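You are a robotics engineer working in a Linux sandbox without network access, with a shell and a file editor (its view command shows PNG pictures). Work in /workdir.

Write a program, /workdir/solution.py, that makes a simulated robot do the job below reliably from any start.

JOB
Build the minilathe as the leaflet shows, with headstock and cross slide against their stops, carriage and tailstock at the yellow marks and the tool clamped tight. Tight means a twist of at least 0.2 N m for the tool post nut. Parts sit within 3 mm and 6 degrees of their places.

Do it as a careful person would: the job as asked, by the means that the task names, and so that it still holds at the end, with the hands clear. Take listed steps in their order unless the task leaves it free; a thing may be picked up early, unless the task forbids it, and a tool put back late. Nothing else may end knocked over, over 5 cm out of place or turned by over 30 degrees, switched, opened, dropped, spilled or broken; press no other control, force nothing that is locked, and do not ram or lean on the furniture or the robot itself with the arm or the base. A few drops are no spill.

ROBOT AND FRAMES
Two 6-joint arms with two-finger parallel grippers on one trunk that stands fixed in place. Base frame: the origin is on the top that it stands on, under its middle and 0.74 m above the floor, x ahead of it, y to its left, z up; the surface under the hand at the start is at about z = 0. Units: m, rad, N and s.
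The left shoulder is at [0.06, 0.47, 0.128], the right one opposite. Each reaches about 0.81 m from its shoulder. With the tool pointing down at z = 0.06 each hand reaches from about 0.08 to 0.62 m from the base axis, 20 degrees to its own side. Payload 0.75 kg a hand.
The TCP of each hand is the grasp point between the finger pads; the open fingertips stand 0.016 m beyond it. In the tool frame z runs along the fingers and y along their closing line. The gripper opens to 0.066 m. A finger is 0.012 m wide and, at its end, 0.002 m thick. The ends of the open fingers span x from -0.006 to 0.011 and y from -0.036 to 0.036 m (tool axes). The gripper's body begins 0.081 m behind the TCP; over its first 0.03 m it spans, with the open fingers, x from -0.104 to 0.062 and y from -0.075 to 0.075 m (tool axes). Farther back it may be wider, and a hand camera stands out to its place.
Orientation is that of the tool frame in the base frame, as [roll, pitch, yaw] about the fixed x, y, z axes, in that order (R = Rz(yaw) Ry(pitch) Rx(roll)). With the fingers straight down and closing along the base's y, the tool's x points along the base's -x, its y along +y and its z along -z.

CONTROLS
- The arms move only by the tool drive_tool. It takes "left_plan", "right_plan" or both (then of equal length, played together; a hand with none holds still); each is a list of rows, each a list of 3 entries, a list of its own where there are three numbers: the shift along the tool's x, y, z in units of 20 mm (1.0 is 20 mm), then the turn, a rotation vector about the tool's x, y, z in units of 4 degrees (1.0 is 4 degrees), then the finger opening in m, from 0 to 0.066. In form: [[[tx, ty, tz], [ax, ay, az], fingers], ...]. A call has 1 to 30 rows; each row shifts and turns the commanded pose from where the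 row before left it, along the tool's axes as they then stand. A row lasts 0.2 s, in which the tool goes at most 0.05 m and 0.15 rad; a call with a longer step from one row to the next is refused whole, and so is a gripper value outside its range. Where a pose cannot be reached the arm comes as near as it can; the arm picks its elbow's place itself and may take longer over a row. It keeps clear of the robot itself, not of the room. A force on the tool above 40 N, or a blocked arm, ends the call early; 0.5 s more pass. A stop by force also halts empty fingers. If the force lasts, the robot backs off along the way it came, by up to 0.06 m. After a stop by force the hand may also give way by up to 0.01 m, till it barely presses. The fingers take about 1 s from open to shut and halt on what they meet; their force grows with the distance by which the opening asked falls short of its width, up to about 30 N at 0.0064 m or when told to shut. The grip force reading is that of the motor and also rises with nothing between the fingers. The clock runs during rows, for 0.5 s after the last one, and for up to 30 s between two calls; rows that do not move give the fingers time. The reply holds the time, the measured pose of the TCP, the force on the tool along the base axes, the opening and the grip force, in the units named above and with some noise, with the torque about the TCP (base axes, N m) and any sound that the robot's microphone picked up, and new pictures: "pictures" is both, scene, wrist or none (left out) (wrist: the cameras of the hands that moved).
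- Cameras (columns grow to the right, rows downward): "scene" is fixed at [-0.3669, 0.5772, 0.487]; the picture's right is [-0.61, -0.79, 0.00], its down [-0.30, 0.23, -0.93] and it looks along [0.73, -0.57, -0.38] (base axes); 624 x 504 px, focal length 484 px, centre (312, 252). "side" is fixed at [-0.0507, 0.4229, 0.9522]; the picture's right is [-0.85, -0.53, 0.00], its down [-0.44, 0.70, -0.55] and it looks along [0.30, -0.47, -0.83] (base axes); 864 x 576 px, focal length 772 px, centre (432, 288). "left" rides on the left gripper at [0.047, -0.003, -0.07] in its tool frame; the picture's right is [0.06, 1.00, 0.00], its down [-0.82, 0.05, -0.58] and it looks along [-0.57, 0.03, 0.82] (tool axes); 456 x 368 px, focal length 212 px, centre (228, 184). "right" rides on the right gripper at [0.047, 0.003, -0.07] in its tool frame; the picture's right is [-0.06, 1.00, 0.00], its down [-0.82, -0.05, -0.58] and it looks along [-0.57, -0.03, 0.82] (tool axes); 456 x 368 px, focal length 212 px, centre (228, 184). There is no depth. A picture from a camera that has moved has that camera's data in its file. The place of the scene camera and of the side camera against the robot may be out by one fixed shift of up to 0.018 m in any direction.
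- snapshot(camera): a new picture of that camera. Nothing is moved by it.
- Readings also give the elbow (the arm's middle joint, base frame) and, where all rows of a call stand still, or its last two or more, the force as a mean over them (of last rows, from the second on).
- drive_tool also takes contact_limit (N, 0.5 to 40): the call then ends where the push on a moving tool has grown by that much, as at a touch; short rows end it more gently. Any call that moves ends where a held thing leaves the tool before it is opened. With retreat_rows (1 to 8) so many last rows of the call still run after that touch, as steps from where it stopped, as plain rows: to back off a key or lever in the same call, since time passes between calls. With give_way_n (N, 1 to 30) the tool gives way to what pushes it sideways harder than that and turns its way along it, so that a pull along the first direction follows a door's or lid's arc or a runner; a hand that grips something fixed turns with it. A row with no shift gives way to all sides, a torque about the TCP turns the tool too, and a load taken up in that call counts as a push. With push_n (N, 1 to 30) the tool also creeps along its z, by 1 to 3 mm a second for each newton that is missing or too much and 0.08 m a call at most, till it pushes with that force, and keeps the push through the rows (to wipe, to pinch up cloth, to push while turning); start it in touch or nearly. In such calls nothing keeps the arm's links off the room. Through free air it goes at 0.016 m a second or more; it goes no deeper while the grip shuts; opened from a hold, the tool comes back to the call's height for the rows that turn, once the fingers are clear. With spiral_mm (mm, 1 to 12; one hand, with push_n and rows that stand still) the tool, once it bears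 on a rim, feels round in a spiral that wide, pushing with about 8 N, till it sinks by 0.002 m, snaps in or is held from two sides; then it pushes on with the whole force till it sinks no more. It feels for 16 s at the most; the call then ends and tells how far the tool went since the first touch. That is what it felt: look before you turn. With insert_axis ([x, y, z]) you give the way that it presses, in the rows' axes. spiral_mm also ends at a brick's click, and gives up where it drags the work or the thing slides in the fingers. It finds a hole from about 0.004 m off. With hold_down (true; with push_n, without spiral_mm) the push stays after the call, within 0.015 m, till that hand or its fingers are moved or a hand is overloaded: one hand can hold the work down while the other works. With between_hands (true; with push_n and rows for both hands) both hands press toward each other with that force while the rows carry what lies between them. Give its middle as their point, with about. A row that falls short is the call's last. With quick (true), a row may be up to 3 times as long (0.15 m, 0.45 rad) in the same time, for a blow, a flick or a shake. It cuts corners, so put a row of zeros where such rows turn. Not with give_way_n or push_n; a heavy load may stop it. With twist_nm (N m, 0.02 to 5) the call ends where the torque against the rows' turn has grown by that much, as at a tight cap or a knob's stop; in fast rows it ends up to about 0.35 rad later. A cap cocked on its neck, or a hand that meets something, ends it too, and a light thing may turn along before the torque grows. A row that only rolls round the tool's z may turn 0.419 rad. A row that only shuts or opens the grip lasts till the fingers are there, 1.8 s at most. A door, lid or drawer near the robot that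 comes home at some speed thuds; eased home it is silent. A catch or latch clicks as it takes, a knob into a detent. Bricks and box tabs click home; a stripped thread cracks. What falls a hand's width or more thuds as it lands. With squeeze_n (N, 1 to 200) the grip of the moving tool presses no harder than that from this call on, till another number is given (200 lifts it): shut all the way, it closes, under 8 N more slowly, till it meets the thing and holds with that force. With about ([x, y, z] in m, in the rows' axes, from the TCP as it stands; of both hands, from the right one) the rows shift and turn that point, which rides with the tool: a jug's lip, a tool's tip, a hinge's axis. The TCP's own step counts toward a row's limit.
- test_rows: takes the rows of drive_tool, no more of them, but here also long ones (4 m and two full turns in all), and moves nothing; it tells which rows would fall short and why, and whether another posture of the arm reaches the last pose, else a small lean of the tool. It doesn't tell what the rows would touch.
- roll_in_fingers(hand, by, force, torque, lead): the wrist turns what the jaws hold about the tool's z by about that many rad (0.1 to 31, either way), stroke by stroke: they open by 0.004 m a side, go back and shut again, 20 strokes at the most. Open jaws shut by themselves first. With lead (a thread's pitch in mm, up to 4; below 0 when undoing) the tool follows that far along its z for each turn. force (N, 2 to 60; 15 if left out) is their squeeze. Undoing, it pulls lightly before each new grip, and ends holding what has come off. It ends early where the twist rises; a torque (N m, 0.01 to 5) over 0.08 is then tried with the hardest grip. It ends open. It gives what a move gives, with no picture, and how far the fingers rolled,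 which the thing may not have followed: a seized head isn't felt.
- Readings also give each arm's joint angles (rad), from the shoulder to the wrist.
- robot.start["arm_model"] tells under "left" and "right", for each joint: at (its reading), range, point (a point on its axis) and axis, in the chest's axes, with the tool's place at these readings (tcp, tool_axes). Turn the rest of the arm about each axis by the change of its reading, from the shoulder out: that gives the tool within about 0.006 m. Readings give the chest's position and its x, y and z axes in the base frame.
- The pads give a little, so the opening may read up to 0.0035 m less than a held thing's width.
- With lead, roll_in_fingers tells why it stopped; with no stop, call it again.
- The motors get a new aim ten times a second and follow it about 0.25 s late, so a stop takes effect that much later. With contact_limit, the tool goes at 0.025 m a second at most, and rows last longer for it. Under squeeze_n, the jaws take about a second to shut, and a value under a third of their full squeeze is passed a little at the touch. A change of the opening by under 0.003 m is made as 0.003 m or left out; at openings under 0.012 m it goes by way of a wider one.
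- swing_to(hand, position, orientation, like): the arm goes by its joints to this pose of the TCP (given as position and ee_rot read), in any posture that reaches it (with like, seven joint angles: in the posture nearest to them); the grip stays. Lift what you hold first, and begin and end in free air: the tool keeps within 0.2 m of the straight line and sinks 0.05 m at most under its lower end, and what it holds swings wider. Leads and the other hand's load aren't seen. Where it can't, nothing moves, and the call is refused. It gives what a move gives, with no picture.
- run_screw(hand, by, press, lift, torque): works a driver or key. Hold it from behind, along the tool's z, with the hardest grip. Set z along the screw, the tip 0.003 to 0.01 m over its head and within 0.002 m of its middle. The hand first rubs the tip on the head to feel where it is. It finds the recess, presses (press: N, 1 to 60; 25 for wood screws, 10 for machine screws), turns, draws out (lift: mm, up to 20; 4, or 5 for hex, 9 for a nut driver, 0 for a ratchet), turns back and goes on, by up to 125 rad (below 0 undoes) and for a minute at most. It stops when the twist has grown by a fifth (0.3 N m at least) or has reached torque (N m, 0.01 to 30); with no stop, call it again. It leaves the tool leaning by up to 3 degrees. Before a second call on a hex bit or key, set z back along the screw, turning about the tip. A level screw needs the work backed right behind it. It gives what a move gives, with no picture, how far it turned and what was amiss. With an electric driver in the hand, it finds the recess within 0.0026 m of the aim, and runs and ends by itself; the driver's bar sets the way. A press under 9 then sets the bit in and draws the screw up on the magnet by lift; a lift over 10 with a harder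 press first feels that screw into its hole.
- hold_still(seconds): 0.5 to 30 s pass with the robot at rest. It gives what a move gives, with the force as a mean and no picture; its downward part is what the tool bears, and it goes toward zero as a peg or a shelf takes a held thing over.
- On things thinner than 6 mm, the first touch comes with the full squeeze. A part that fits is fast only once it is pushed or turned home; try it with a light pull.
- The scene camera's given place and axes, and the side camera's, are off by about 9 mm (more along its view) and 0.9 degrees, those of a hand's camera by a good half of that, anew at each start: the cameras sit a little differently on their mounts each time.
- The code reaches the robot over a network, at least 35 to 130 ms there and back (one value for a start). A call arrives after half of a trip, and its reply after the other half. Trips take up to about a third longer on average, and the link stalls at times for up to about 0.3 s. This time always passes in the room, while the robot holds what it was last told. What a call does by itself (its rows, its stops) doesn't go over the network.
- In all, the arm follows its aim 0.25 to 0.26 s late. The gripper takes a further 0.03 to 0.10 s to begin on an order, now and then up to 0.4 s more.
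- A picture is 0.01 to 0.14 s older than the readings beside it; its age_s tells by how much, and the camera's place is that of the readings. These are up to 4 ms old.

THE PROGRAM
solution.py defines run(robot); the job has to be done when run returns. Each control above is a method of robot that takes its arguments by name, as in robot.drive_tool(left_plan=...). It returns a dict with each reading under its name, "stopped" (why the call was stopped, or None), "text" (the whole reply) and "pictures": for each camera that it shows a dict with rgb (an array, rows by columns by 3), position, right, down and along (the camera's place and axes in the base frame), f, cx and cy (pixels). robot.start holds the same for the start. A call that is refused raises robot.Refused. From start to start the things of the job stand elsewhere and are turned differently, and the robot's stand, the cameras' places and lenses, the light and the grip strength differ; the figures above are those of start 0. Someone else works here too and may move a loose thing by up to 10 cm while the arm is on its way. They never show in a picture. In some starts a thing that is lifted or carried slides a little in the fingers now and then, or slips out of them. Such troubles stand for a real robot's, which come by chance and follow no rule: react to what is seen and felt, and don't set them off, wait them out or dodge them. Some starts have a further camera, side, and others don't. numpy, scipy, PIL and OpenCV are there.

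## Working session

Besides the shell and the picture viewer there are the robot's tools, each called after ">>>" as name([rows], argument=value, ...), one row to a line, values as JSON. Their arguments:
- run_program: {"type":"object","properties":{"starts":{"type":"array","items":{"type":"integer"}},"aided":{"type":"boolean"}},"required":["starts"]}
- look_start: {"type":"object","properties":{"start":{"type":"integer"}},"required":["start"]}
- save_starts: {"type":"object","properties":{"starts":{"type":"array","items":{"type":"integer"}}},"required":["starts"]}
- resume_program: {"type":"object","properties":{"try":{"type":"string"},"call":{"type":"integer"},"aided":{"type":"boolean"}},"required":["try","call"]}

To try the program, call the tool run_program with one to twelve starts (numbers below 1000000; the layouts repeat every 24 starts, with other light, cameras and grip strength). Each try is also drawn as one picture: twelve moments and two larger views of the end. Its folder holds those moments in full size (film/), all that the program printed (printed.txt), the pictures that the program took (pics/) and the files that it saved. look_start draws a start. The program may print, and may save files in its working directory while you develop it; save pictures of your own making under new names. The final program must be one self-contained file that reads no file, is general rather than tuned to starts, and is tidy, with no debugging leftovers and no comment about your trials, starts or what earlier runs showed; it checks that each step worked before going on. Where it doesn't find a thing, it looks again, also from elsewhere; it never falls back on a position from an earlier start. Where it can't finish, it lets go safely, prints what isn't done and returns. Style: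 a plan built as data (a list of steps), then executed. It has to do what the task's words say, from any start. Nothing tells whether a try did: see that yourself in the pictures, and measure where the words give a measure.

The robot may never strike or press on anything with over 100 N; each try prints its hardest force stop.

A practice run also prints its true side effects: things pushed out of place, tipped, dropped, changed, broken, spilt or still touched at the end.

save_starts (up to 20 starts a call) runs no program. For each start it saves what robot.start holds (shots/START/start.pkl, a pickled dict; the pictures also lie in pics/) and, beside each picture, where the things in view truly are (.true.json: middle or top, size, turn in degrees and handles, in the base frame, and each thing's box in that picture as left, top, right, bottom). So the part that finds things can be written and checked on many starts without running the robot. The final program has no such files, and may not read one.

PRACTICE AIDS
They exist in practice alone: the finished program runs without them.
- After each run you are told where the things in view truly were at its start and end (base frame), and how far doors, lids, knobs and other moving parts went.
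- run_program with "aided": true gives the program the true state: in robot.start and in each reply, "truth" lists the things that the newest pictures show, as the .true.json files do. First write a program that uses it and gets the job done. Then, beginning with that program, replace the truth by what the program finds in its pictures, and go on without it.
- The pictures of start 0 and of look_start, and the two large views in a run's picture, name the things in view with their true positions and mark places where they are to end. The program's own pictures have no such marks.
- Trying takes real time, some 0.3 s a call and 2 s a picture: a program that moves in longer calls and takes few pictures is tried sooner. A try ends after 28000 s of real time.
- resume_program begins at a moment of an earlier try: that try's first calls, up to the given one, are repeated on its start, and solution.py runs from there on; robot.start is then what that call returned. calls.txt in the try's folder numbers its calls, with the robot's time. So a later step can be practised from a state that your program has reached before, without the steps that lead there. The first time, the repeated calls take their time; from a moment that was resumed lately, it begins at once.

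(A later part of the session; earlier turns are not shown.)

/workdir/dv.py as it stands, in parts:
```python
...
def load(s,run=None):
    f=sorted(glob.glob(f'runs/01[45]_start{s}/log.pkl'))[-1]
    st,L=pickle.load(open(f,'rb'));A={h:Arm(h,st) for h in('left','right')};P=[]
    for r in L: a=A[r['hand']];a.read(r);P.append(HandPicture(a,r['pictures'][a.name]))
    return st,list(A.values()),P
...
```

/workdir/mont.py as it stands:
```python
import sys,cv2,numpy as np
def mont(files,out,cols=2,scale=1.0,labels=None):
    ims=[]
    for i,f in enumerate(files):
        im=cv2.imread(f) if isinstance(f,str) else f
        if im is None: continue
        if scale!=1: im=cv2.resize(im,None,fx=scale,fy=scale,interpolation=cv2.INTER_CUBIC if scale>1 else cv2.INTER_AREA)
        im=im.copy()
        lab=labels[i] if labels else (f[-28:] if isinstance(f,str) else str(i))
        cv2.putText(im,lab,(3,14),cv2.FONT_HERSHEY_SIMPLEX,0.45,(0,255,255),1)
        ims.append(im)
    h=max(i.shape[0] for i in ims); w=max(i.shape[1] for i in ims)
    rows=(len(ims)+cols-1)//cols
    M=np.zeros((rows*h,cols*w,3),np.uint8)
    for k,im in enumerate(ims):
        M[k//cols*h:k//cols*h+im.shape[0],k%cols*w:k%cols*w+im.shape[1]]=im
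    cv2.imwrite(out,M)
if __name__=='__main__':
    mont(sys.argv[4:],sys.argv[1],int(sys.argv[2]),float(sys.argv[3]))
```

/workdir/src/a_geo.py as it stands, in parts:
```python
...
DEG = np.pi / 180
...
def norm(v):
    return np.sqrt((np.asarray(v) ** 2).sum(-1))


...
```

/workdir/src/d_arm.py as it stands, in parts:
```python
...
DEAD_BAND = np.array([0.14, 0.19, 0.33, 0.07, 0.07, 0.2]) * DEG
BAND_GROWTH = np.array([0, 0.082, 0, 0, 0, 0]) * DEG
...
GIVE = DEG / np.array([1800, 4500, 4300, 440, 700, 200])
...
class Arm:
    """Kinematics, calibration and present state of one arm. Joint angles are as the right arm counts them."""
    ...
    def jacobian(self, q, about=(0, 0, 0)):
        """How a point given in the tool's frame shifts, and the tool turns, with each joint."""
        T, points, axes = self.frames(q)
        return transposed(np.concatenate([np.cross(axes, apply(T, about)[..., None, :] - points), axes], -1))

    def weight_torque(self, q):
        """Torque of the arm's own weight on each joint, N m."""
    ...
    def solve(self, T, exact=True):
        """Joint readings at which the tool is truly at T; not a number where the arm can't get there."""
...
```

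```bash
cd /workdir && for r in 026_start1 026_start2 026_start3 025_start0; do echo == $r; cat runs/$r/notes.txt runs/$r/printed.txt 2>/dev/null | grep " roll \| stroke \|push.*nut" | awk '{ if ($4=="stroke") printf "| stroke %.2f\n", $5; else printf "%s:%s/%s ", $5, $9, $11 }' | cut -c1-420 | head -16; done
```

```text
== 026_start1
15:0.1/5.86 95:0.06/5.63 160:0.04/5.44 | stroke 0.08
-79:0.05/4.94 2:0.04/4.75 81:0.03/3.94 160:0.08/3.94 | stroke 0.06
-80:0.01/4.18 0:0.06/4.16 80:0.02/3.16 160:0.0/2.77 | stroke 0.04
-146:-0.01/1.4 -131:0.02/1.39 -114:0.02/1.42 -98:0.0/2.21 -19:-0.02/2.51 62:0.03/2.41 141:-0.01/2.54 160:0.03/2.1 | stroke 0.02
-144:0.05/0.63 -128:0.03/0.78 -112:0.05/0.8 -96:0.03/1.61 -16:0.02/0.89 0:0.05/1.5 16:0.05/2.01 96:-0.01/2.02 160:0.06/1.47 | stroke 0.05
-144:0.07/-0.72 -128:0.07/-0.57 -112:0.02/-0.68 -97:0.08/0.19 -80:0.03/0.18 -64:0.02/0.15 -48:0.0/0.66 -33:0.06/0.89 -16:0.0/0.39 0:0.03/0.63 16:0.03/0.68 31:0.06/0.42 48:0.01/0.3 63:-0.03/0.44 79:-0.01/0.22 96:0.01/0.37 112:0.05/0.34 127:0.03/0.9 144:0.01/0.96 160:0.03/0.77 | stroke 0.07
-144:0.04/0.25 -128:0.01/-0.15 -112:0.06/-0.08 -96:0.02/0.49 -80:0.03/0.33 -65:0.06/0.29 -48:0.05/0.68 -32:0.04/0.89 -16:0.03/0.88 0:0.02/0.76 16:0.03/0.56 32:0.05/0.28 48:0.02/-0.07 64:0.05/-0.0 79:0.04/-0.53 96:0.03/-0.58 112:0.04/-0.45 128:0.08/-0.1 144:0.03/-0.13 160:0.02/-0.09 | stroke 0.06
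-145:-0.01/-1.88 -129:0.04/-1.7 -114:0.1/-1.84 -98:0.24/-1.11 -93:0.19/-0.71 -87:0.08/-0.49 -83:0.21/-0.47 -78:0.24/-0.92 -74:0.32/-0.62 -69:0.36/-0.41 -63:0.17/-0.46 | stroke 0.34
-145:0.19/-2.45 -139:0.2/-2.62 -133:0.07/-2.63 -130:0.18/-2.35 -125:0.33/-2.13 -121:0.44/-2.13 -115:0.33/-1.98 | stroke 0.39
== 026_start2
-30:-0.0/6.62 50:0.02/4.45 130:0.0/4.8 160:0.02/4.67 | stroke 0.01
-82:0.05/5.59 -2:0.09/5.24 78:0.04/5.1 158:0.06/4.81 | stroke 0.07
-81:0.05/4.25 -1:-0.01/3.77 79:-0.0/3.6 159:0.02/3.19 | stroke 0.02
-80:0.04/4.18 -1:0.05/3.84 80:0.07/3.94 160:0.07/3.44 | stroke 0.07
-81:0.02/2.45 -1:0.04/2.2 79:0.06/2.37 159:0.05/1.78 | stroke 0.05
-81:0.05/2.24 -1:0.07/2.05 79:0.08/1.99 159:0.06/1.4 | stroke 0.07
-144:0.0/-0.19 -128:0.07/0.26 -112:-0.01/0.43 -96:-0.01/0.31 -80:0.09/0.33 -64:0.05/0.69 -48:0.07/0.66 -32:0.08/0.88 -16:0.06/0.75 0:0.05/0.6 16:0.07/0.5 32:0.05/0.89 48:0.07/0.7 64:0.1/0.46 80:0.08/0.23 96:0.08/0.29 112:0.07/0.53 128:0.03/0.55 144:0.06/0.56 160:0.01/0.83 | stroke 0.09
-145:0.08/-0.79 -129:0.05/-0.43 -113:0.06/-0.27 -98:0.01/-0.21 -81:0.02/0.06 -66:0.12/0.67 -51:0.26/0.68 -46:0.28/0.92 -41:0.27/1.29 -36:0.39/1.38 -31:0.4/1.49 | stroke 0.39
-146:0.43/-0.96 -141:0.44/-1.23 | stroke 0.43
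== 026_start3
-41:-0.06/6.35 39:-0.02/5.32 119:-0.0/5.45 160:-0.04/5.17 | stroke 0.00
-81:0.01/4.17 -1:0.02/4.45 79:0.06/4.13 159:0.03/4.03 | stroke 0.05
-80:0.06/4.24 0:0.05/4.14 80:0.1/3.95 160:0.05/3.36 | stroke 0.08
-81:0.04/2.86 0:0.05/2.81 79:0.09/2.38 159:0.08/2.19 | stroke 0.08
-79:0.03/3.42 1:0.06/2.99 81:-0.03/2.72 160:0.02/1.88 | stroke 0.04
-146:-0.01/0.79 -130:0.05/0.61 -114:0.05/0.98 -98:0.01/1.9 -18:0.05/1.72 62:0.08/1.21 78:0.01/1.43 94:0.06/1.55 110:0.03/1.73 160:0.07/1.66 | stroke 0.06
-144:0.03/0.33 -127:0.0/0.23 -112:0.05/-0.19 -96:0.1/-0.09 -80:0.06/0.03 -64:0.01/0.12 -48:0.03/0.38 -32:0.09/0.15 -16:0.08/0.46 0:0.01/0.74 16:0.01/0.83 32:-0.01/0.63 48:0.08/0.49 64:0.01/0.37 80:0.05/0.26 96:0.01/0.41 112:0.02/0.63 128:-0.01/0.76 144:0.04/0.74 160:0.04/0.42 | stroke 0.08
-144:0.04/-0.56 -128:-0.01/-0.8 -112:0.04/-1.09 -96:0.03/-1.07 -80:0.09/-1.09 -64:-0.01/-1.09 -48:0.02/-0.61 -32:0.12/0.19 -16:0.03/0.42 -1:0.19/0.81 3:0.22/0.68 8:0.25/0.77 13:0.24/0.63 19:0.28/0.66 23:0.26/-0.08 29:0.08/0.18 | stroke 0.27
-144:0.04/-1.47 -130:0.3/-0.9 -125:0.25/-0.26 -118:0.01/1.43 | stroke 0.28
== 025_start0
-143:0.06/0.96 -127:0.03/1.33 -111:0.03/1.23 -95:0.03/1.31 -79:0.06/1.06 -63:0.08/0.82 -47:0.08/0.62 -31:0.03/0.72 -15:0.06/1.17 1:0.05/1.08 17:0.03/0.96 33:0.08/0.96 49:0.05/0.9 65:0.07/0.91 81:0.02/0.58 97:0.02/0.46 113:0.05/0.73 129:0.06/0.72 145:0.04/0.75 160:0.0/1.13 | stroke 0.08
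-144:0.06/-0.04 -128:0.06/-0.02 -112:0.04/-0.2 -96:0.02/-0.21 -80:0.04/-0.42 -64:0.07/-0.35 -48:0.06/-0.15 -32:0.03/0.16 -16:0.07/0.78 0:0.04/0.62 16:0.09/0.53 32:-0.0/0.48 48:0.04/0.43 63:0.07/0.36 79:0.07/0.3 94:0.24/-0.05 99:0.23/0.2 104:0.3/0.49 109:0.28/0.5 115:0.24/0.54 120:0.12/0.38 126:0.09/0.24 140:0.4/0.35 145:0.27/0.26 | stroke 0.33
-145:0.13/-0.82 -140:0.13/-0.7 -136:0.31/-0.74 -132:0.41/-0.72 -126:0.39/-0.5 | stroke 0.40
```

```bash
cd /workdir && cat t73.py | head -30; cat > t74.py <<'E'
import pickle,glob,sys,numpy as np
from src.l_job import *
rows=[]
for f in sorted(glob.glob('runs/030_*/log.pkl')):
    st=pickle.load(open(f.replace('log','start'),'rb')); arms={n:Arm(n,st) for n in('left','right')}
    prev={}
    with open(f,'rb') as h:
        while True:
            try: e=pickle.load(h)
            except EOFError: break
            a=arms[e['arm']]; q=e['q']; J=a.jacobian(q); w=a.weight_torque(q)
            tf=(DEAD_BAND+BAND_GROWTH*np.abs(w))/GIVE
            worst=max(norm(np.linalg.solve(J.T,tf*np.array([1,1,s,0,0,0]))[:3]) for s in(1,-1))
            rows.append((int(f.split('start')[1].split('/')[0]),q[2]/DEG,norm(e['force']),worst,e['tag'].split()[0] if e['tag'] else 'x'))
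import collections
R=np.array([r[:4] for r in rows]); tags=np.array([r[4] for r in rows])
for lo in range(20,130,10):
    m=(R[:,1]>=lo)&(R[:,1]<lo+10)&(tags!='drag')
    if m.any(): print(lo,m.sum(),'force pct50/90/max',np.percentile(R[m,2],[50,90,100]).round(1),'worst',np.percentile(R[m,3],[10,50,90]).round(1),collections.Counter(tags[m]).most_common(3))
for s in np.unique(R[:,0]):
    m=(R[:,0]==s)&(tags!='drag'); print(s,np.percentile(R[m,2]/R[m,3],[50,90,99]).round(2), R[m,1].min().round())
E
OMP_NUM_THREADS=1 python3 t74.py; grep -B6 -A3 "1232 c437" runs/030_*/notes.txt | cut -c1-200
```

```text
from t55 import *
from src.l_job import *
S=load_ck('runs/030_start43/ck430.pkl'); B=Builder.__new__(Builder); S['parts']={PLAN[i]:p for i,p in S['parts'].items()}; B.__dict__.update(S)
a=B.arms[0]; nut=B.held(a); g=B.hold(a)[1]; print(g.T, g.width, nut.T[:3,3])
step=PLAN[10]; onto=B.named('ring'); print(onto.T[:3,2])
for p in seat_places(step,onto)[::4]:
    q,l=hand_way(a,g,p,B.obstacles()); print((p.path[-1]@g.T)[2,2],l,q[0]/DEG)
print([(x.T[:3,2].round(2),x.T[2,3]) for x in grips('nut') if x.T[2,2]<-.99])
20 4 force pct50/90/max [15.3 18.1 19.1] worst [73.7 78.3 84.8] [(np.str_('mount'), 2), (np.str_('take'), 2)]
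30 43 force pct50/90/max [12.8 20.  24.1] worst [47.8 52.1 60.8] [(np.str_('take'), 30), (np.str_('mount'), 9), (np.str_('inspect'), 4)]
40 90 force pct50/90/max [15.9 21.  23.9] worst [35.7 39.2 45.3] [(np.str_('mount'), 52), (np.str_('inspect'), 18), (np.str_('take'), 12)]
50 170 force pct50/90/max [12.9 20.3 30.6] worst [28.2 30.2 33.7] [(np.str_('mount'), 98), (np.str_('take'), 34), (np.str_('inspect'), 27)]
60 734 force pct50/90/max [ 8.6 14.1 20.6] worst [23.3 23.9 26.5] [(np.str_('mount'), 240), (np.str_('x'), 168), (np.str_('inspect'), 110)]
70 197 force pct50/90/max [ 7.2 13.7 21.7] worst [20.2 21.6 23.1] [(np.str_('mount'), 95), (np.str_('take'), 53), (np.str_('inspect'), 25)]
80 446 force pct50/90/max [ 6.3 12.1 26.6] worst [17.1 18.  19.3] [(np.str_('mount'), 290), (np.str_('take'), 86), (np.str_('inspect'), 42)]
90 405 force pct50/90/max [ 5.7 10.6 14.9] worst [15.5 16.4 17.4] [(np.str_('mount'), 198), (np.str_('take'), 126), (np.str_('inspect'), 39)]
100 888 force pct50/90/max [ 5.1  9.4 24.4] worst [12.6 14.  15.4] [(np.str_('mount'), 313), (np.str_('x'), 168), (np.str_('take'), 130)]
110 280 force pct50/90/max [ 5.7  9.3 12.7] worst [12.7 13.5 14.2] [(np.str_('take'), 122), (np.str_('mount'), 113), (np.str_('inspect'), 42)]
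120 234 force pct50/90/max [ 5.3  9.2 29.8] worst [11.7 12.6 13.3] [(np.str_('mount'), 100), (np.str_('take'), 89), (np.str_('inspect'), 33)]
26.0 [0.41 0.66 1.08] 27.0
28.0 [0.39 0.69 0.88] 38.0
30.0 [0.42 0.69 0.99] 39.0
32.0 [0.28 0.61 0.91] 40.0
33.0 [0.36 0.65 0.82] 40.0
36.0 [0.36 0.65 0.83] 43.0
37.0 [0.39 0.7  0.84] 41.0
40.0 [0.38 0.66 0.83] 41.0
42.0 [0.38 0.65 0.84] 29.0
43.0 [0.35 0.65 0.85] 34.0
44.0 [0.39 0.64 1.12] 38.0
45.0 [0.4  0.67 0.89] 28.0
runs/030_start28/notes.txt-  1221 c433 p308     push 2.5 -> 14.4 [-0.63 -3.86 28.58] 0.9 0 bias [0. 0. 0.] onto [ 0.74 -0.09  0.02] 0.65/50 0.91/228
runs/030_start28/notes.txt-  1223 c434 p309     push 1.5 -> 14.9 [-0.54 -2.86 28.61] 1.2 1 bias [0. 0. 0.] onto [0.59 0.   0.06] 0.65/47 0.89/239
runs/030_start28/notes.txt-  1226 c435 p310     push 2.5 -> 13.9 [-0.43 -2.26 28.64] 1.3 0 bias [0. 0. 0.] onto [0.05 0.04 0.17] 0.70/46 0.88/253
runs/030_start28/notes.txt-chuck: the left arm can't reach
runs/030_start28/notes.txt-  1227 c436 p310 STEP chuck
runs/030_start28/notes.txt-  1227 c436 p310  plan chuck left cost 12.3 rest 0 w 46   tilt 91 1
runs/030_start28/notes.txt:  1232 c437 p310 STOP stopped in row 6 (left hand): the force on the tool passed its limit at 40 N (the readings are from after the stop); the commanded pose is now the meas
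runs/030_start28/notes.txt-chuck: the left arm stopped short
runs/030_start28/notes.txt-  1233 c438 p310 STEP chuck
runs/030_start28/notes.txt-  1233 c438 p310  plan chuck left cost 12.8 rest 0 w 46   tilt 91 1
```

```bash
cd /workdir && python3 - <<'E'
import re,glob,numpy as np
br=[];l=[[],[],[]];so=[]
for f in glob.glob('runs/030_*/notes.txt'):
    k=None
    for line in open(f):
        w=line.replace('[',' ').replace(']',' ').split()
        if len(w)<5: continue
        if w[3]=='brought': br.append(np.array(w[4:7],float)); k=0
        elif w[3]=='standoff': so.append(np.array(w[5:8],float))
        elif w[3]=='line' and k is not None:
            if k<3: l[k].append(np.array(w[4:9],float))
            k+=1
br=np.array(br);so=np.array(so)
print('brought',len(br),np.percentile(np.linalg.norm(br[:,:2],axis=1),[50,75,90,100]).round(1),np.percentile(abs(br[:,2]),[50,75,90,100]).round(1))
print('standoff',len(so),np.percentile(np.linalg.norm(so,axis=1),[50,75,90,100]).round(1))
a=np.array(l[1]); a=a[abs(a[:,0]-5)<4]
print('2nd',len(a),np.percentile(np.linalg.norm(np.c_[a[:,0]-5,a[:,1:4]],axis=1),[50,75,90,95,100]).round(1))
print(np.sort(np.linalg.norm(np.c_[a[:,0]-5,a[:,1:4]],axis=1))[-12:].round(1))
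E
grep -h "lost\|followed" runs/030_*/notes.txt | awk '{print $4,$5}' | sort | uniq -c | sort -rn | head -30
```

```text
brought 115 [ 1.7  2.4  3.  15.4] [ 1.1  2.1  3.4 21.9]
standoff 144 [ 2.   2.9  3.7 11.9]
2nd 75 [1.2 1.9 2.2 2.5 9.9]
[2.1 2.2 2.2 2.2 2.3 2.3 2.3 2.5 2.6 3.6 9.1 9.9]
      7 followed guard
      5 followed headstock
      4 followed chuck
      2 lost chuck
      2 followed wheel
      2 followed tool
      2 followed ring
      2 followed nut
      2 followed motor
      2 followed bed
      1 lost guard
      1 lost bed
      1 len(thing.chain))) 
      1 followed tailstock
      1 followed slide
      1 followed gear
```

```bash
cd /workdir && grep -A22 "DRAG" runs/030_start37/notes.txt | cut -c1-200 | head -40; echo; grep -n "drag\|DRAG\|STOP\|gripped" runs/030_start28/notes.txt | cut -c1-200 | head -60
```

```text
   539 c101 p86  DRAG right 6 [[   1.     -0.05    0.    260.59]
 [   0.05    1.      0.   -239.42]] []
   562 c108 p90   gripped [ 0.85  0.34 -0.25  0.05  0.18 -0.11] 0.90/401 width 46.0 45.6
   564 c110 p91     drag [14.98  0.76  0.  ] [ 1.67 -0.13 -0.  ] pull [0. 0. 0.] force [-18.5, -13.7, 10.4] [ 185.5  -243.09] 2.7 0.91/369 46.0
   566 c112 p92     drag [14.98  0.8   0.  ] [ 2.96  0.2  -0.  ] pull [3.99 0.27 0.  ] force [-19.4, -10.3, 7.5] [ 185.88 -242.98] 2.8 0.91/355 46.0
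   568 c114 p93     drag [14.78  0.66  0.  ] [ 4.34  0.21 -0.  ] pull [7.6  0.45 0.  ] force [-19.7, -10.3, 3.8] [ 186.67 -242.88] 2.8 0.92/344 46.0
   570 c116 p94     drag [14.   0.5  0. ] [ 3.45  0.44 -0.  ] pull [10.73  0.58  0.  ] force [-22.1, -7.7, 2.0] [ 187.33 -242.6 ] 2.9 0.90/334 46.0
   572 c118 p95     drag [13.34  0.18  0.  ] [9.22 0.85 0.  ] pull [13.9  0.6  0. ] force [-14.3, -1.5, -9.9] [ 193.26 -242.27] 3.2 0.91/316 46.0
   574 c120 p96     drag [15.    0.14  0.  ] [6.91 0.87 0.  ] pull [15.14  0.4   0.  ] force [-23.1, -10.4, 1.5] [ 196.14 -241.83] 3.3 0.92/308 46.0
   576 c122 p97     drag [15.   -0.23  0.  ] [ 3.47  0.03 -0.  ] pull [17.56  0.18  0.  ] force [-23.4, -8.4, 1.6] [ 197.03 -241.92] 3.4 0.90/308 46.0
   578 c124 p98     drag [15.  -0.3  0. ] [14.05 -0.73  0.  ] pull [21.02  0.1   0.  ] force [-18.0, -4.1, -7.7] [ 205.93 -243.12] 3.4 0.88/310 46.0
   581 c126 p99     drag [9.75 0.88 0.  ] [ 7.23 -0.49  0.  ] pull [21.3   0.23  0.  ] force [-15.1, -2.6, -9.9] [ 210.89 -243.57] 3.3 0.92/303 46.0
   583 c128 p100     drag [14.92  1.59  0.  ] [7.51 0.95 0.  ] pull [22.06  0.64  0.  ] force [-20.8, -6.5, -4.8] [ 214.67 -243.54] 3.7 0.92/303 46.0
   585 c130 p101     drag [14.92  1.59  0.  ] [9.02 1.11 0.  ] pull [23.99  0.82  0.  ] force [-18.8, -3.9, -9.9] [ 221.39 -242.84] 3.8 0.79/304 46.0
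   587 c132 p102     drag [9.29 0.9  0.  ] [ 8.8  -0.73  0.  ] pull [23.98  0.9   0.01] force [-4.2, 3.6, -12.2] [ 229.94 -243.62] 3.4 0.78/312 46.0
   590 c134 p103     drag [14.77  2.64  0.  ] [11.08  1.26  0.  ] pull [23.96  1.38  0.01] force [-19.1, -6.3, -2.1] [ 241.94 -242.57] 3.6 0.76/308 46.0
   592 c136 p104     drag [14.89  1.78  0.  ] [10.64  1.55  0.  ] pull [23.94  1.71  0.01] force [-15.9, -3.9, -5.7] [ 251.83 -241.67] 4.0 0.65/307 46.0
   594 c138 p105     drag [8.84 1.   0.01] [7.76 1.02 0.  ] pull [23.94  1.69  0.01] force [-13.5, -1.5, -4.9] [ 259.47 -240.93] 4.0 0.63/307 46.0
   599 c142 p107 STEP headstock
   599 c142 p107 STEP headstock
   599 c142 p107  plan headstock right cost 1.8 stop 0 w 45   tilt 15 15
   609 c144 p108   standoff right [-1.6  -0.94  0.63  0.02 -0.33 -0.14] 0.92/323
   609 c144 p108   way round -10.5

25:   577 c104 p86  DRAG right 16 [[  -0.31   -0.95    0.    274.48]
31:   601 c112 p91   gripped [-0.15 -0.3  -0.33 -0.09  0.57  0.2 ] 0.86/208 width 29.3 29.8
38:   622 c124 p101  DRAG right 16 [[  -0.31   -0.95    0.    274.47]
44:   642 c131 p106   gripped [-0.25  0.06 -0.54 -0.05 -0.2  -0.09] 0.85/94 width 24.8 25.4
51:   664 c143 p116  DRAG right 16 [[  -0.31   -0.95    0.    274.42]
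53:   680 c150 p121   gripped [-0.01  0.06  0.45  0.16  0.22 -0.15] 0.88/564 width 45.9 45.6
54:   682 c152 p122     drag [ 3.25 14.64 -0.  ] [ 0.54 -0.04 -0.  ] pull [0. 0. 0.] force [-4.0, -27.7, 18.3] [ 166.48 -267.25] 177.3 0.87/472 46.3
55:   684 c153 p122 STOP stopped in row 3 (right hand): the force on the tool passed its limit at 40 N (the readings are from after the stop); the commanded pose is now the measured one ]] stops so fa
58:   689 c157 p124  DRAG right 16 [[  -0.29   -0.96    0.    276.37]
60:   703 c165 p128   gripped [0.36 0.04 0.8  0.06 0.27 0.23] 0.88/559 width 45.9 45.6
61:   705 c167 p129     drag [ 3.4  14.61 -0.  ] [ 0.35  0.07 -0.  ] pull [0. 0. 0.] force [-4.6, -27.8, 18.7] [ 166.9  -264.62] 176.5 0.87/467 46.3
62:   707 c168 p129 STOP stopped in row 3 (right hand): the force on the tool passed its limit at 40 N (the readings are from after the stop); the commanded pose is now the measured one ]] stops so fa
65:   712 c172 p131  DRAG right 16 [[  -0.29   -0.96    0.    276.43]
67:   727 c182 p137   gripped [-0.56  0.18 -0.02  0.07 -0.09  0.25] 0.88/563 width 45.9 45.6
68:   730 c184 p138     drag [ 3.46 14.6  -0.  ] [ 0.04  0.09 -0.  ] pull [0. 0. 0.] force [-3.4, -29.6, 19.4] [ 166.9  -264.63] 176.5 0.86/465 46.4
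69:   731 c185 p138 STOP stopped in row 3 (right hand): the force on the tool passed its limit at 42 N (the readings are from after the stop); the commanded pose is now the measured one ]] stops so fa
72:   736 c189 p140  DRAG right 16 [[  -0.29   -0.96    0.    276.4 ]
74:   752 c199 p146   gripped [ 0.18 -0.61  0.43  0.07  0.08  0.16] 0.88/560 width 45.9 45.6
75:   754 c201 p147     drag [ 3.43 14.6  -0.  ] [ 0.02  0.12 -0.  ] pull [0. 0. 0.] force [-4.4, -29.8, 20.3] [ 166.8  -264.43] 176.4 0.87/463 46.1
76:   756 c202 p147 STOP stopped in row 3 (right hand): the force on the tool passed its limit at 40 N (the readings are from after the stop); the commanded pose is now the measured one ]] stops so fa
79:   761 c206 p149  DRAG right 16 [[  -0.29   -0.96    0.    276.56]
81:   773 c214 p153   gripped [-0.29 -0.12  0.35  0.32 -0.07 -0.15] 0.88/563 width 45.9 45.6
82:   776 c216 p154     drag [ 3.51 14.58 -0.  ] [ 0.38 -0.02 -0.  ] pull [0. 0. 0.] force [-3.5, -28.5, 18.2] [ 166.76 -264.32] 176.4 0.88/470 46.3
83:   777 c217 p154 STOP stopped in row 3 (right hand): the force on the tool passed its limit at 40 N (the readings are from after the stop); the commanded pose is now the measured one ]] stops so fa
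86:   782 c221 p156  DRAG right 16 [[  -0.29   -0.96    0.    276.65]
88:   795 c229 p160   gripped [ 0.25 -0.7   0.43  0.09  0.15  0.07] 0.87/559 width 45.9 45.6
89:   797 c231 p161     drag [ 3.62 14.56 -0.  ] [ 0.42  0.09 -0.  ] pull [0. 0. 0.] force [-5.9, -27.8, 18.0] [ 166.94 -264.4 ] 176.3 0.86/466 46.3
90:   799 c232 p161 STOP stopped in row 3 (right hand): the force on the tool passed its limit at 42 N (the readings are from after the stop); the commanded pose is now the measured one ]] stops so fa
93:   804 c236 p163  DRAG right 16 [[  -0.29   -0.96    0.    276.81]
95:   818 c245 p168   gripped [-0.09 -0.17  0.92  0.19 -0.04 -0.48] 0.88/559 width 46.1 45.6
96:   820 c247 p169     drag [ 3.61 14.56 -0.  ] [ 0.59  0.13 -0.  ] pull [0. 0. 0.] force [-3.3, -29.0, 17.2] [ 167.02 -264.01] 176.3 0.87/467 46.3
97:   822 c248 p169 STOP stopped in row 3 (right hand): the force on the tool passed its limit at 40 N (the readings are from after the stop); the commanded pose is now the measured one ]] stops so fa
103:   844 c261 p176   gripped [ 0.15  0.13  0.34  0.11 -0.08 -0.13] 0.80/344 width 45.7 45.4
113:   885 c282 p192   gripped [-0.15 -0.21 -0.75  0.02  0.14 -0.35] 0.78/167 width 45.7 45.4
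139:   955 c316 p220   gripped [ 0.07 -0.29 -0.09  0.26 -0.   -0.44] 0.74/97 width 40.9 42
149:  1010 c339 p236   gripped [-0.64 -0.32 -0.12 -0.16 -0.06 -0.07] 0.57/103 width 40.9 42
170:  1068 c367 p259   gripped [ 0.4   0.36 -0.25 -0.07  0.02  0.11] 0.80/319 width 45.7 45.4
183:  1119 c388 p273   gripped [-0.73 -0.17 -0.17  0.23 -0.14 -0.03] 0.67/107 width 40.9 42
196:  1164 c407 p286   gripped [ 0.62 -0.38  0.46  0.22  0.15 -0.  ] 0.82/320 width 45.7 45.4
205:  1193 c421 p296   gripped [-0.49 -0.14 -0.01 -0.45 -0.42  0.17] 0.85/72 width 46.3 47
223:  1232 c437 p310 STOP stopped in row 6 (left hand): the force on the tool passed its limit at 40 N (the readings are from after the stop); the commanded pose is now the measured one 0]] stops so f
234:  1279 c460 p324   gripped [-0.43 -0.33  0.64 -0.33 -0.16 -0.08] 0.70/75 width 46.3 47
254:  1326 c487 p347   gripped [-0.18 -0.17  0.2  -0.07  0.03  0.05] 0.81/428 width 43.7 43.6
270:  1376 c511 p365   gripped [ 0.33  0.37  0.1  -0.04 -0.1  -0.06] 0.84/299 width 54.0 54.4
280:  1421 c535 p384   gripped [ 0.23 -0.34  0.47  0.14  0.13  0.08] 0.89/327 width 54.0 54.4
```

```bash
cd /workdir && sed -n 1,60p src/b_parts.py; cat t64.py; cat t55.py
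```

```text
from src.a_geo import *  # dev


# ---------------------------------------------------------------- the kit, the room and the hand
# Each part has its origin on its underside, or on the face that leads onto its shaft.
# On the bed, x runs from the headstock to the open end and the yellow marks lie at negative y.

SIDES = (-1, 1)
SPINDLE_HEIGHT = 37.7


def pin(x, y, z, radius, height):
    return [rod("metal", "z", (z, z + height), radius, (x, y)),
            rod("metal", "z", (z + height, z + height + 2.5), (radius, 0.8), (x, y), edges=False)]


def bore(axis, face, radius, at=(0, 0)):
    return rod("hole", axis, (face - 0.05, face + 0.05), radius, at)


def tee_foot(axis, first, last):
    wide, narrow = (11, (-11.4, -5.3)), (8.3, (-11.4, -5.3))
    return [taper("metal", axis, (first + 3.5, last - 3.5), wide, wide),
            taper("metal", axis, (first, first + 3.5), narrow, wide), taper("metal", axis, (last - 3.5, last), wide, narrow),
            taper("metal", axis, (first + 2, last - 2), (5, (-5.3, 0)), (5, (-5.3, 0)), edges=False)]


def tee_slot(axis, along, half, bottom, top):
    sections = [(half, (bottom, top - 12.5))]
    sections += [((side * inner, side * half), z) for side in SIDES
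                 for inner, z in ((12, (top - 12.5, top - 4.3)), (5.6, (top - 4.3, top)))]
    return [taper("black", axis, along, section, section) for section in sections]


def housing(length, width, height, groove):
    return [box("black", length, width, (0, height)), box("hole", length - 0.1, width + 0.05, groove),
            *(box("metal", (side * length, side * (length + 2.6)), width, (0, height)) for side in SIDES)]


def disc_with_hub(radius, thickness, hub, hole):
    return Shape(rod("metal", "z", (hub, hub + thickness), radius), rod("metal", "z", (0, hub), 7.85),
                 bore("z", 0, hole), bore("z", hub + thickness, hole))


def tray(x, y, *blocks):
    """A board with blocks on it, each given by its middle, its half sizes and its top."""
    return Shape(box("wood", x, y, (0, 11.8)),
                 *(box("wood", (a - u, a + u), (b - v, b + v), (11.8, top), edges=False) for a, b, u, v, top in blocks))


SHAPES = {
    "bed": Shape(
        box("black", 155.7, 44.8, (2.3, 10)), *tee_slot("x", (-124.2, 135.9), 22.8, 10, 44),
        box("metal", (-127.7, -124.2), 22.8, (10, 51.8)), box("label", (-104, -39.9), (-39.4, -30.3), (10, 10.1)),
        *(solid for side in SIDES for x, y in ((-136.8, 35.2), (144.3, 13.1)) for solid in pin(x, side * y, 10, 2.4, 9.3)),
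        *(box("yellow", (x - 22, x + 22), y, z) for x in (6.1, 96.1)
          for y, z in (((-42, -29.8), (10, 10.1)), ((-22.9, -22.8), (29.7, 41))))),
    "headstock": Shape(
        *housing(22.2, 22.7, 55.5, (24.7, 30.5)), *tee_foot("x", -22.6, 22.6),
        rod("metal", "x", (24.8, 39.8), 5.9, (0, SPINDLE_HEIGHT)), rod("metal", "x", (-40.1, -24.8), 3.85, (0, SPINDLE_HEIGHT)),
# make_room offline
from t60 import *
from src.l_job import *
class Fake(Builder):
    def __init__(s,A,things,pic):
        s.arms,s.picture,s.moved,s.parts=A,pic,[],{};s.world=type('W',(),{})();s.world.things=things;s.msg=''
    def note(s,*a): pass
    def pick_up(s,part,src,tg):
        s.m=s.choose(part,src,tg); s.part=part; s.msg+=f' aside {part.name} c{s.m.cost:.0f} ->{s.m.target.path[-1][:2,3].round()}'
    def set_down(s,arm,place): s.part.local=place.path[-1]
    def drag(s,move,bed):
        bed.local=T=move.target.path[-1]; s.msg+=f' DRAG {move.arm.name} at {apply(move.grip.T,FINGERTIP)[0]:.0f} n{len(move.target.path)} tilt {tilt(T@move.grip.T):.0f} ->{T[:2,3].round()} {np.degrees(np.arctan2(T[1,0],T[0,0])):.0f} awk {awkwardness(s.arms,T):.0f}'
if __name__=='__main__':
  for s in map(int,sys.argv[1:]):
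    A,things,pic=scene(s);F=Fake(A,things,pic);t0=time.time()
    try:
        for k in range(8):
            if not F.make_room(): break
    except Trouble as e: F.msg+=f' TROUBLE {e}'
    print(s,f'awk {awkwardness(A,F.named("bed").T):.0f}',F.msg,f'{time.time()-t0:.0f}s',flush=True)
    pickle.dump([(t.name,t.T) for t in things],open(f'/tmp/room{s}.pkl','wb'))
# compare explored worlds with the truth
import sys,glob,json,re
from lv import *
NAMES={'lathe bed':'bed','headstock':'headstock','motor unit':'motor','carriage':'carriage','cross slide':'slide','tool post':'post','clamp ring':'ring','tailstock':'tailstock','end stop':'stop','turning tool':'tool','tail centre':'centre','gear guard':'guard','spindle gear':'gear','lathe chuck':'chuck','handwheel':'wheel'}
def truth(s):
    T={}
    for f in glob.glob(f'/workdir/shots/{s%24}/pics/*.true.json'):
        for t in json.load(open(f))['things']:
            if t['name'] in NAMES: T[t['name'],round(t['centre'][1],2)]=(NAMES[t['name']],np.array(t['centre'])*1000,t['yaw'],t['tilt'])
    return list(T.values())
def first_ck(run): return min(glob.glob(f'runs/{run}/ck*.pkl'),key=lambda f:int(re.search(r'ck(\d+)',f)[1]))
def load_ck(f):
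    class U(pickle.Unpickler):
        def persistent_load(self,k): return SHAPES[k] if k in SHAPES else globals()[k.replace('class ','')]
    return U(open(f,'rb')).load()
if __name__=='__main__':
  for d in sorted(glob.glob(f'runs/{sys.argv[1]}_*'),key=lambda s:int(s.split('start')[1])):
    run=d[5:]; s=int(run.split('start')[1]); W=load_ck(first_ck(run))['world']; msg=f'{s}:'
    for n,c,yaw,tilt in truth(s):
        t=min((t for t in W.things if t.name==n),key=lambda t:norm(t.middle-c),default=None)
        if t is None: msg+=f' {n}:NONE'; continue
        tl=np.degrees(np.arccos(np.clip(t.T[2,2],-1,1))); yw=(np.degrees(np.arctan2(t.T[1,0],t.T[0,0]))-yaw+180)%360-180; dd=norm(t.middle-c)
        rnd=n in('chuck','gear','wheel','centre','ring','tool','guard')
        if dd>11 or (abs(tl-tilt)>4 and not rnd) or (not rnd and abs(t.T[2,0])<0.8 and abs(yw)>6 and not(n=='stop' and abs(yw)>174)): msg+=f' {n}(d{dd:.0f} y{yw:.0f} t{tl:.0f}/{tilt})'
    if not any(t.name=='nut' for t in W.things): msg+=' nut:NONE'
    print(msg)
```

```bash
cd /workdir && OMP_NUM_THREADS=1 python3 lv.py 030_start37 86 87 90 100 105 106 -c 3 -S 1 2>&1 | tail -3
```

```text
(no output)
```

View /workdir/v/a.png

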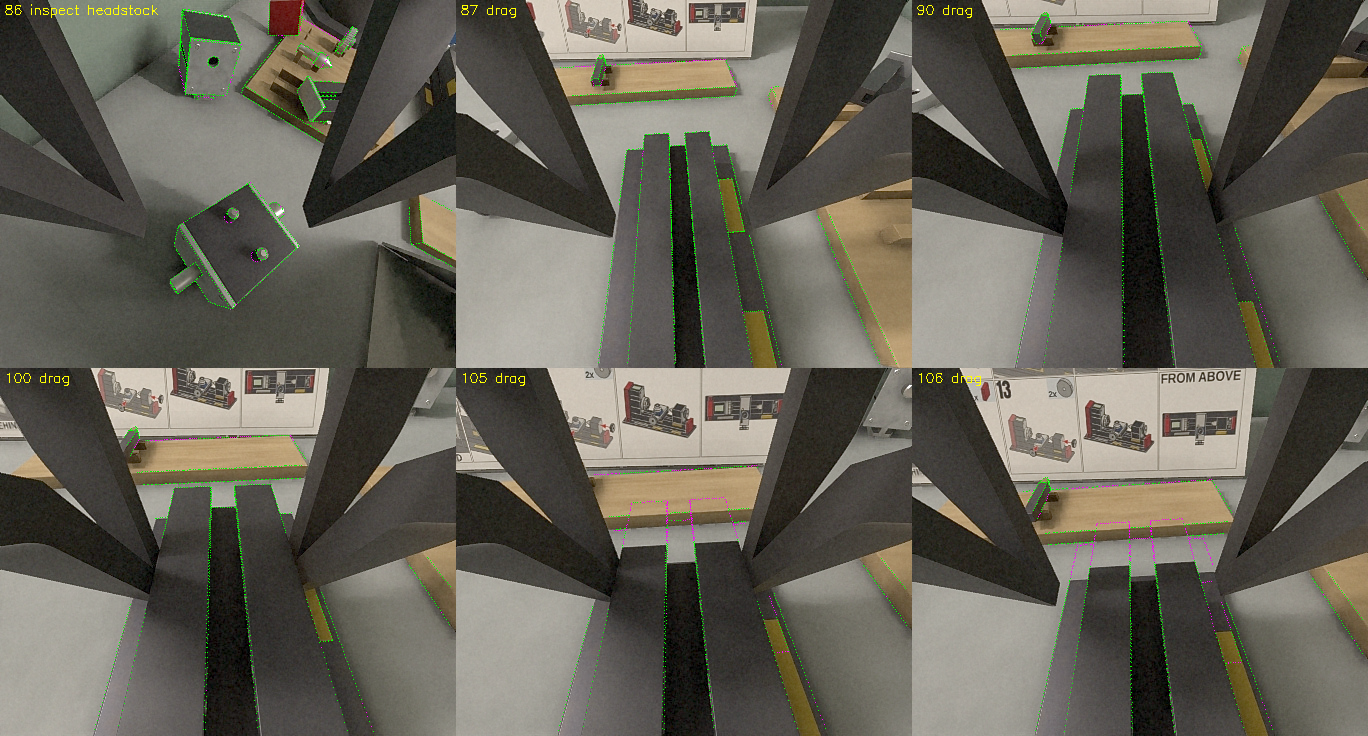

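```bash
cd /workdir && cat t60.py; OMP_NUM_THREADS=1 python3 t64.py 4 13 20
```

```text
# offline planning of the whole job on an explored layout
import sys,glob,time
from t55 import *
def scene(s):
    ck=[d for d in glob.glob(f'runs/02[689]_start{s}')+glob.glob(f'runs/03*_start{s}') if glob.glob(d+'/ck*.pkl')]
    ref=load_ck(first_ck('028_start10'))
    if ck:
        S=load_ck(first_ck(sorted(ck)[-1][5:])); return S['arms'],S['world'].things,S['picture']
    import dv
    A,P,W=pickle.load(open(f'/tmp/w{s}.pkl','rb'))
    things=[Thing(t.name,SHAPES.get(t.name,t.shape),t.T) for t in W.things]+[Thing(k,SHAPES[k],T) for k,T in pickle.load(open(f'/tmp/found{s}.pkl','rb'))]
    things=[t for t in things if t.name not in('room','robot')]+[t for t in ref['world'].things if t.name in('room','robot')]
    return ref['arms'],things,ref['picture']
def tilt(T): return np.degrees(np.arccos(-T[2,2]))
if __name__=='__main__':
  for s in map(int,sys.argv[1:]):
    A,things,pic=scene(s)
    for t,(n,T) in zip(things,pickle.load(open(f'/tmp/room{s}.pkl','rb'))): t.local=T
    bed=[t for t in things if t.name=='bed'][0]
    msg=f'{s} bed({bed.T[0,3]:.0f},{bed.T[1,3]:.0f},{np.degrees(np.arctan2(bed.T[1,0],bed.T[0,0])):.0f}):';t0=time.time();STATS.clear()
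    for st in PLAN:
        onto=[t for t in things if t.name==st.onto]
        free=[t for t in things if t.name==st.part and not t.carrier]
        if not free or not onto:
            msg+=f' {st.part}:NONE'
            if onto: things.append(Thing(st.part,SHAPES[st.part],st.seat,onto[0]))
            continue
        onto=onto[0];part=min(free,key=lambda thing: norm(thing.middle - apply(onto.T, st.seat[:3, 3])));oth=[t for t in things if t is not part];msg+=f' {st.part[:4]}[';start=None
        for k in range(5):
            src=pick_places(part) if start is None else [Place(part.T[None],PICK_GAP,0,'slot')]
            tg=seat_places(st,onto,start)
            if k==0:
                near=[(room([t],apply(tg[0].path,part_skin(part.shape)),table=False).min(),t.name) for t in oth if t.name in PINCHES and not t.carrier];b=[n for d,n in near if d<4]
                if b: msg+=f'BLOCK{b}'
            m=plan_move(A,part,src,tg,oth,pic)
            if m is None: msg+='FAIL';break
            msg+='~'*bool(m.source.askew)+'*'*(m.grip not in grips(part.name))+f'{m.arm.name[0].upper()}{tilt(m.source.path[-1]@m.grip.T):.0f}>{tilt(m.target.path[-1]@m.grip.T):.0f}'+(f'c{m.cost:.0f}' if m.cost>12 else '')+' '
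            part.local=m.target.path[-1]
            if m.target.kind!='rest':
                start=m.target.short
                if start<1: break
        part.carrier=onto;part.local=st.seat;msg=msg.rstrip()+']'
    print(msg,f'{time.time()-t0:.0f}s',flush=True)
4 awk 0  aside post c6 ->[ 476. -433.] aside nut c6 ->[ 487. -315.] DRAG right at 63 n16 tilt 15 ->[ 274. -172.] 108 awk 0 24s
13 awk 11  DRAG right at 59 n6 tilt 0 ->[ 260. -239.] 3 awk 11 11s
20 awk 5  aside post c5 ->[ 512. -438.] DRAG right at 63 n7 tilt 15 ->[ 262. -114.] -145 awk 5 aside tool c10 ->[154.  12.] 19s
```

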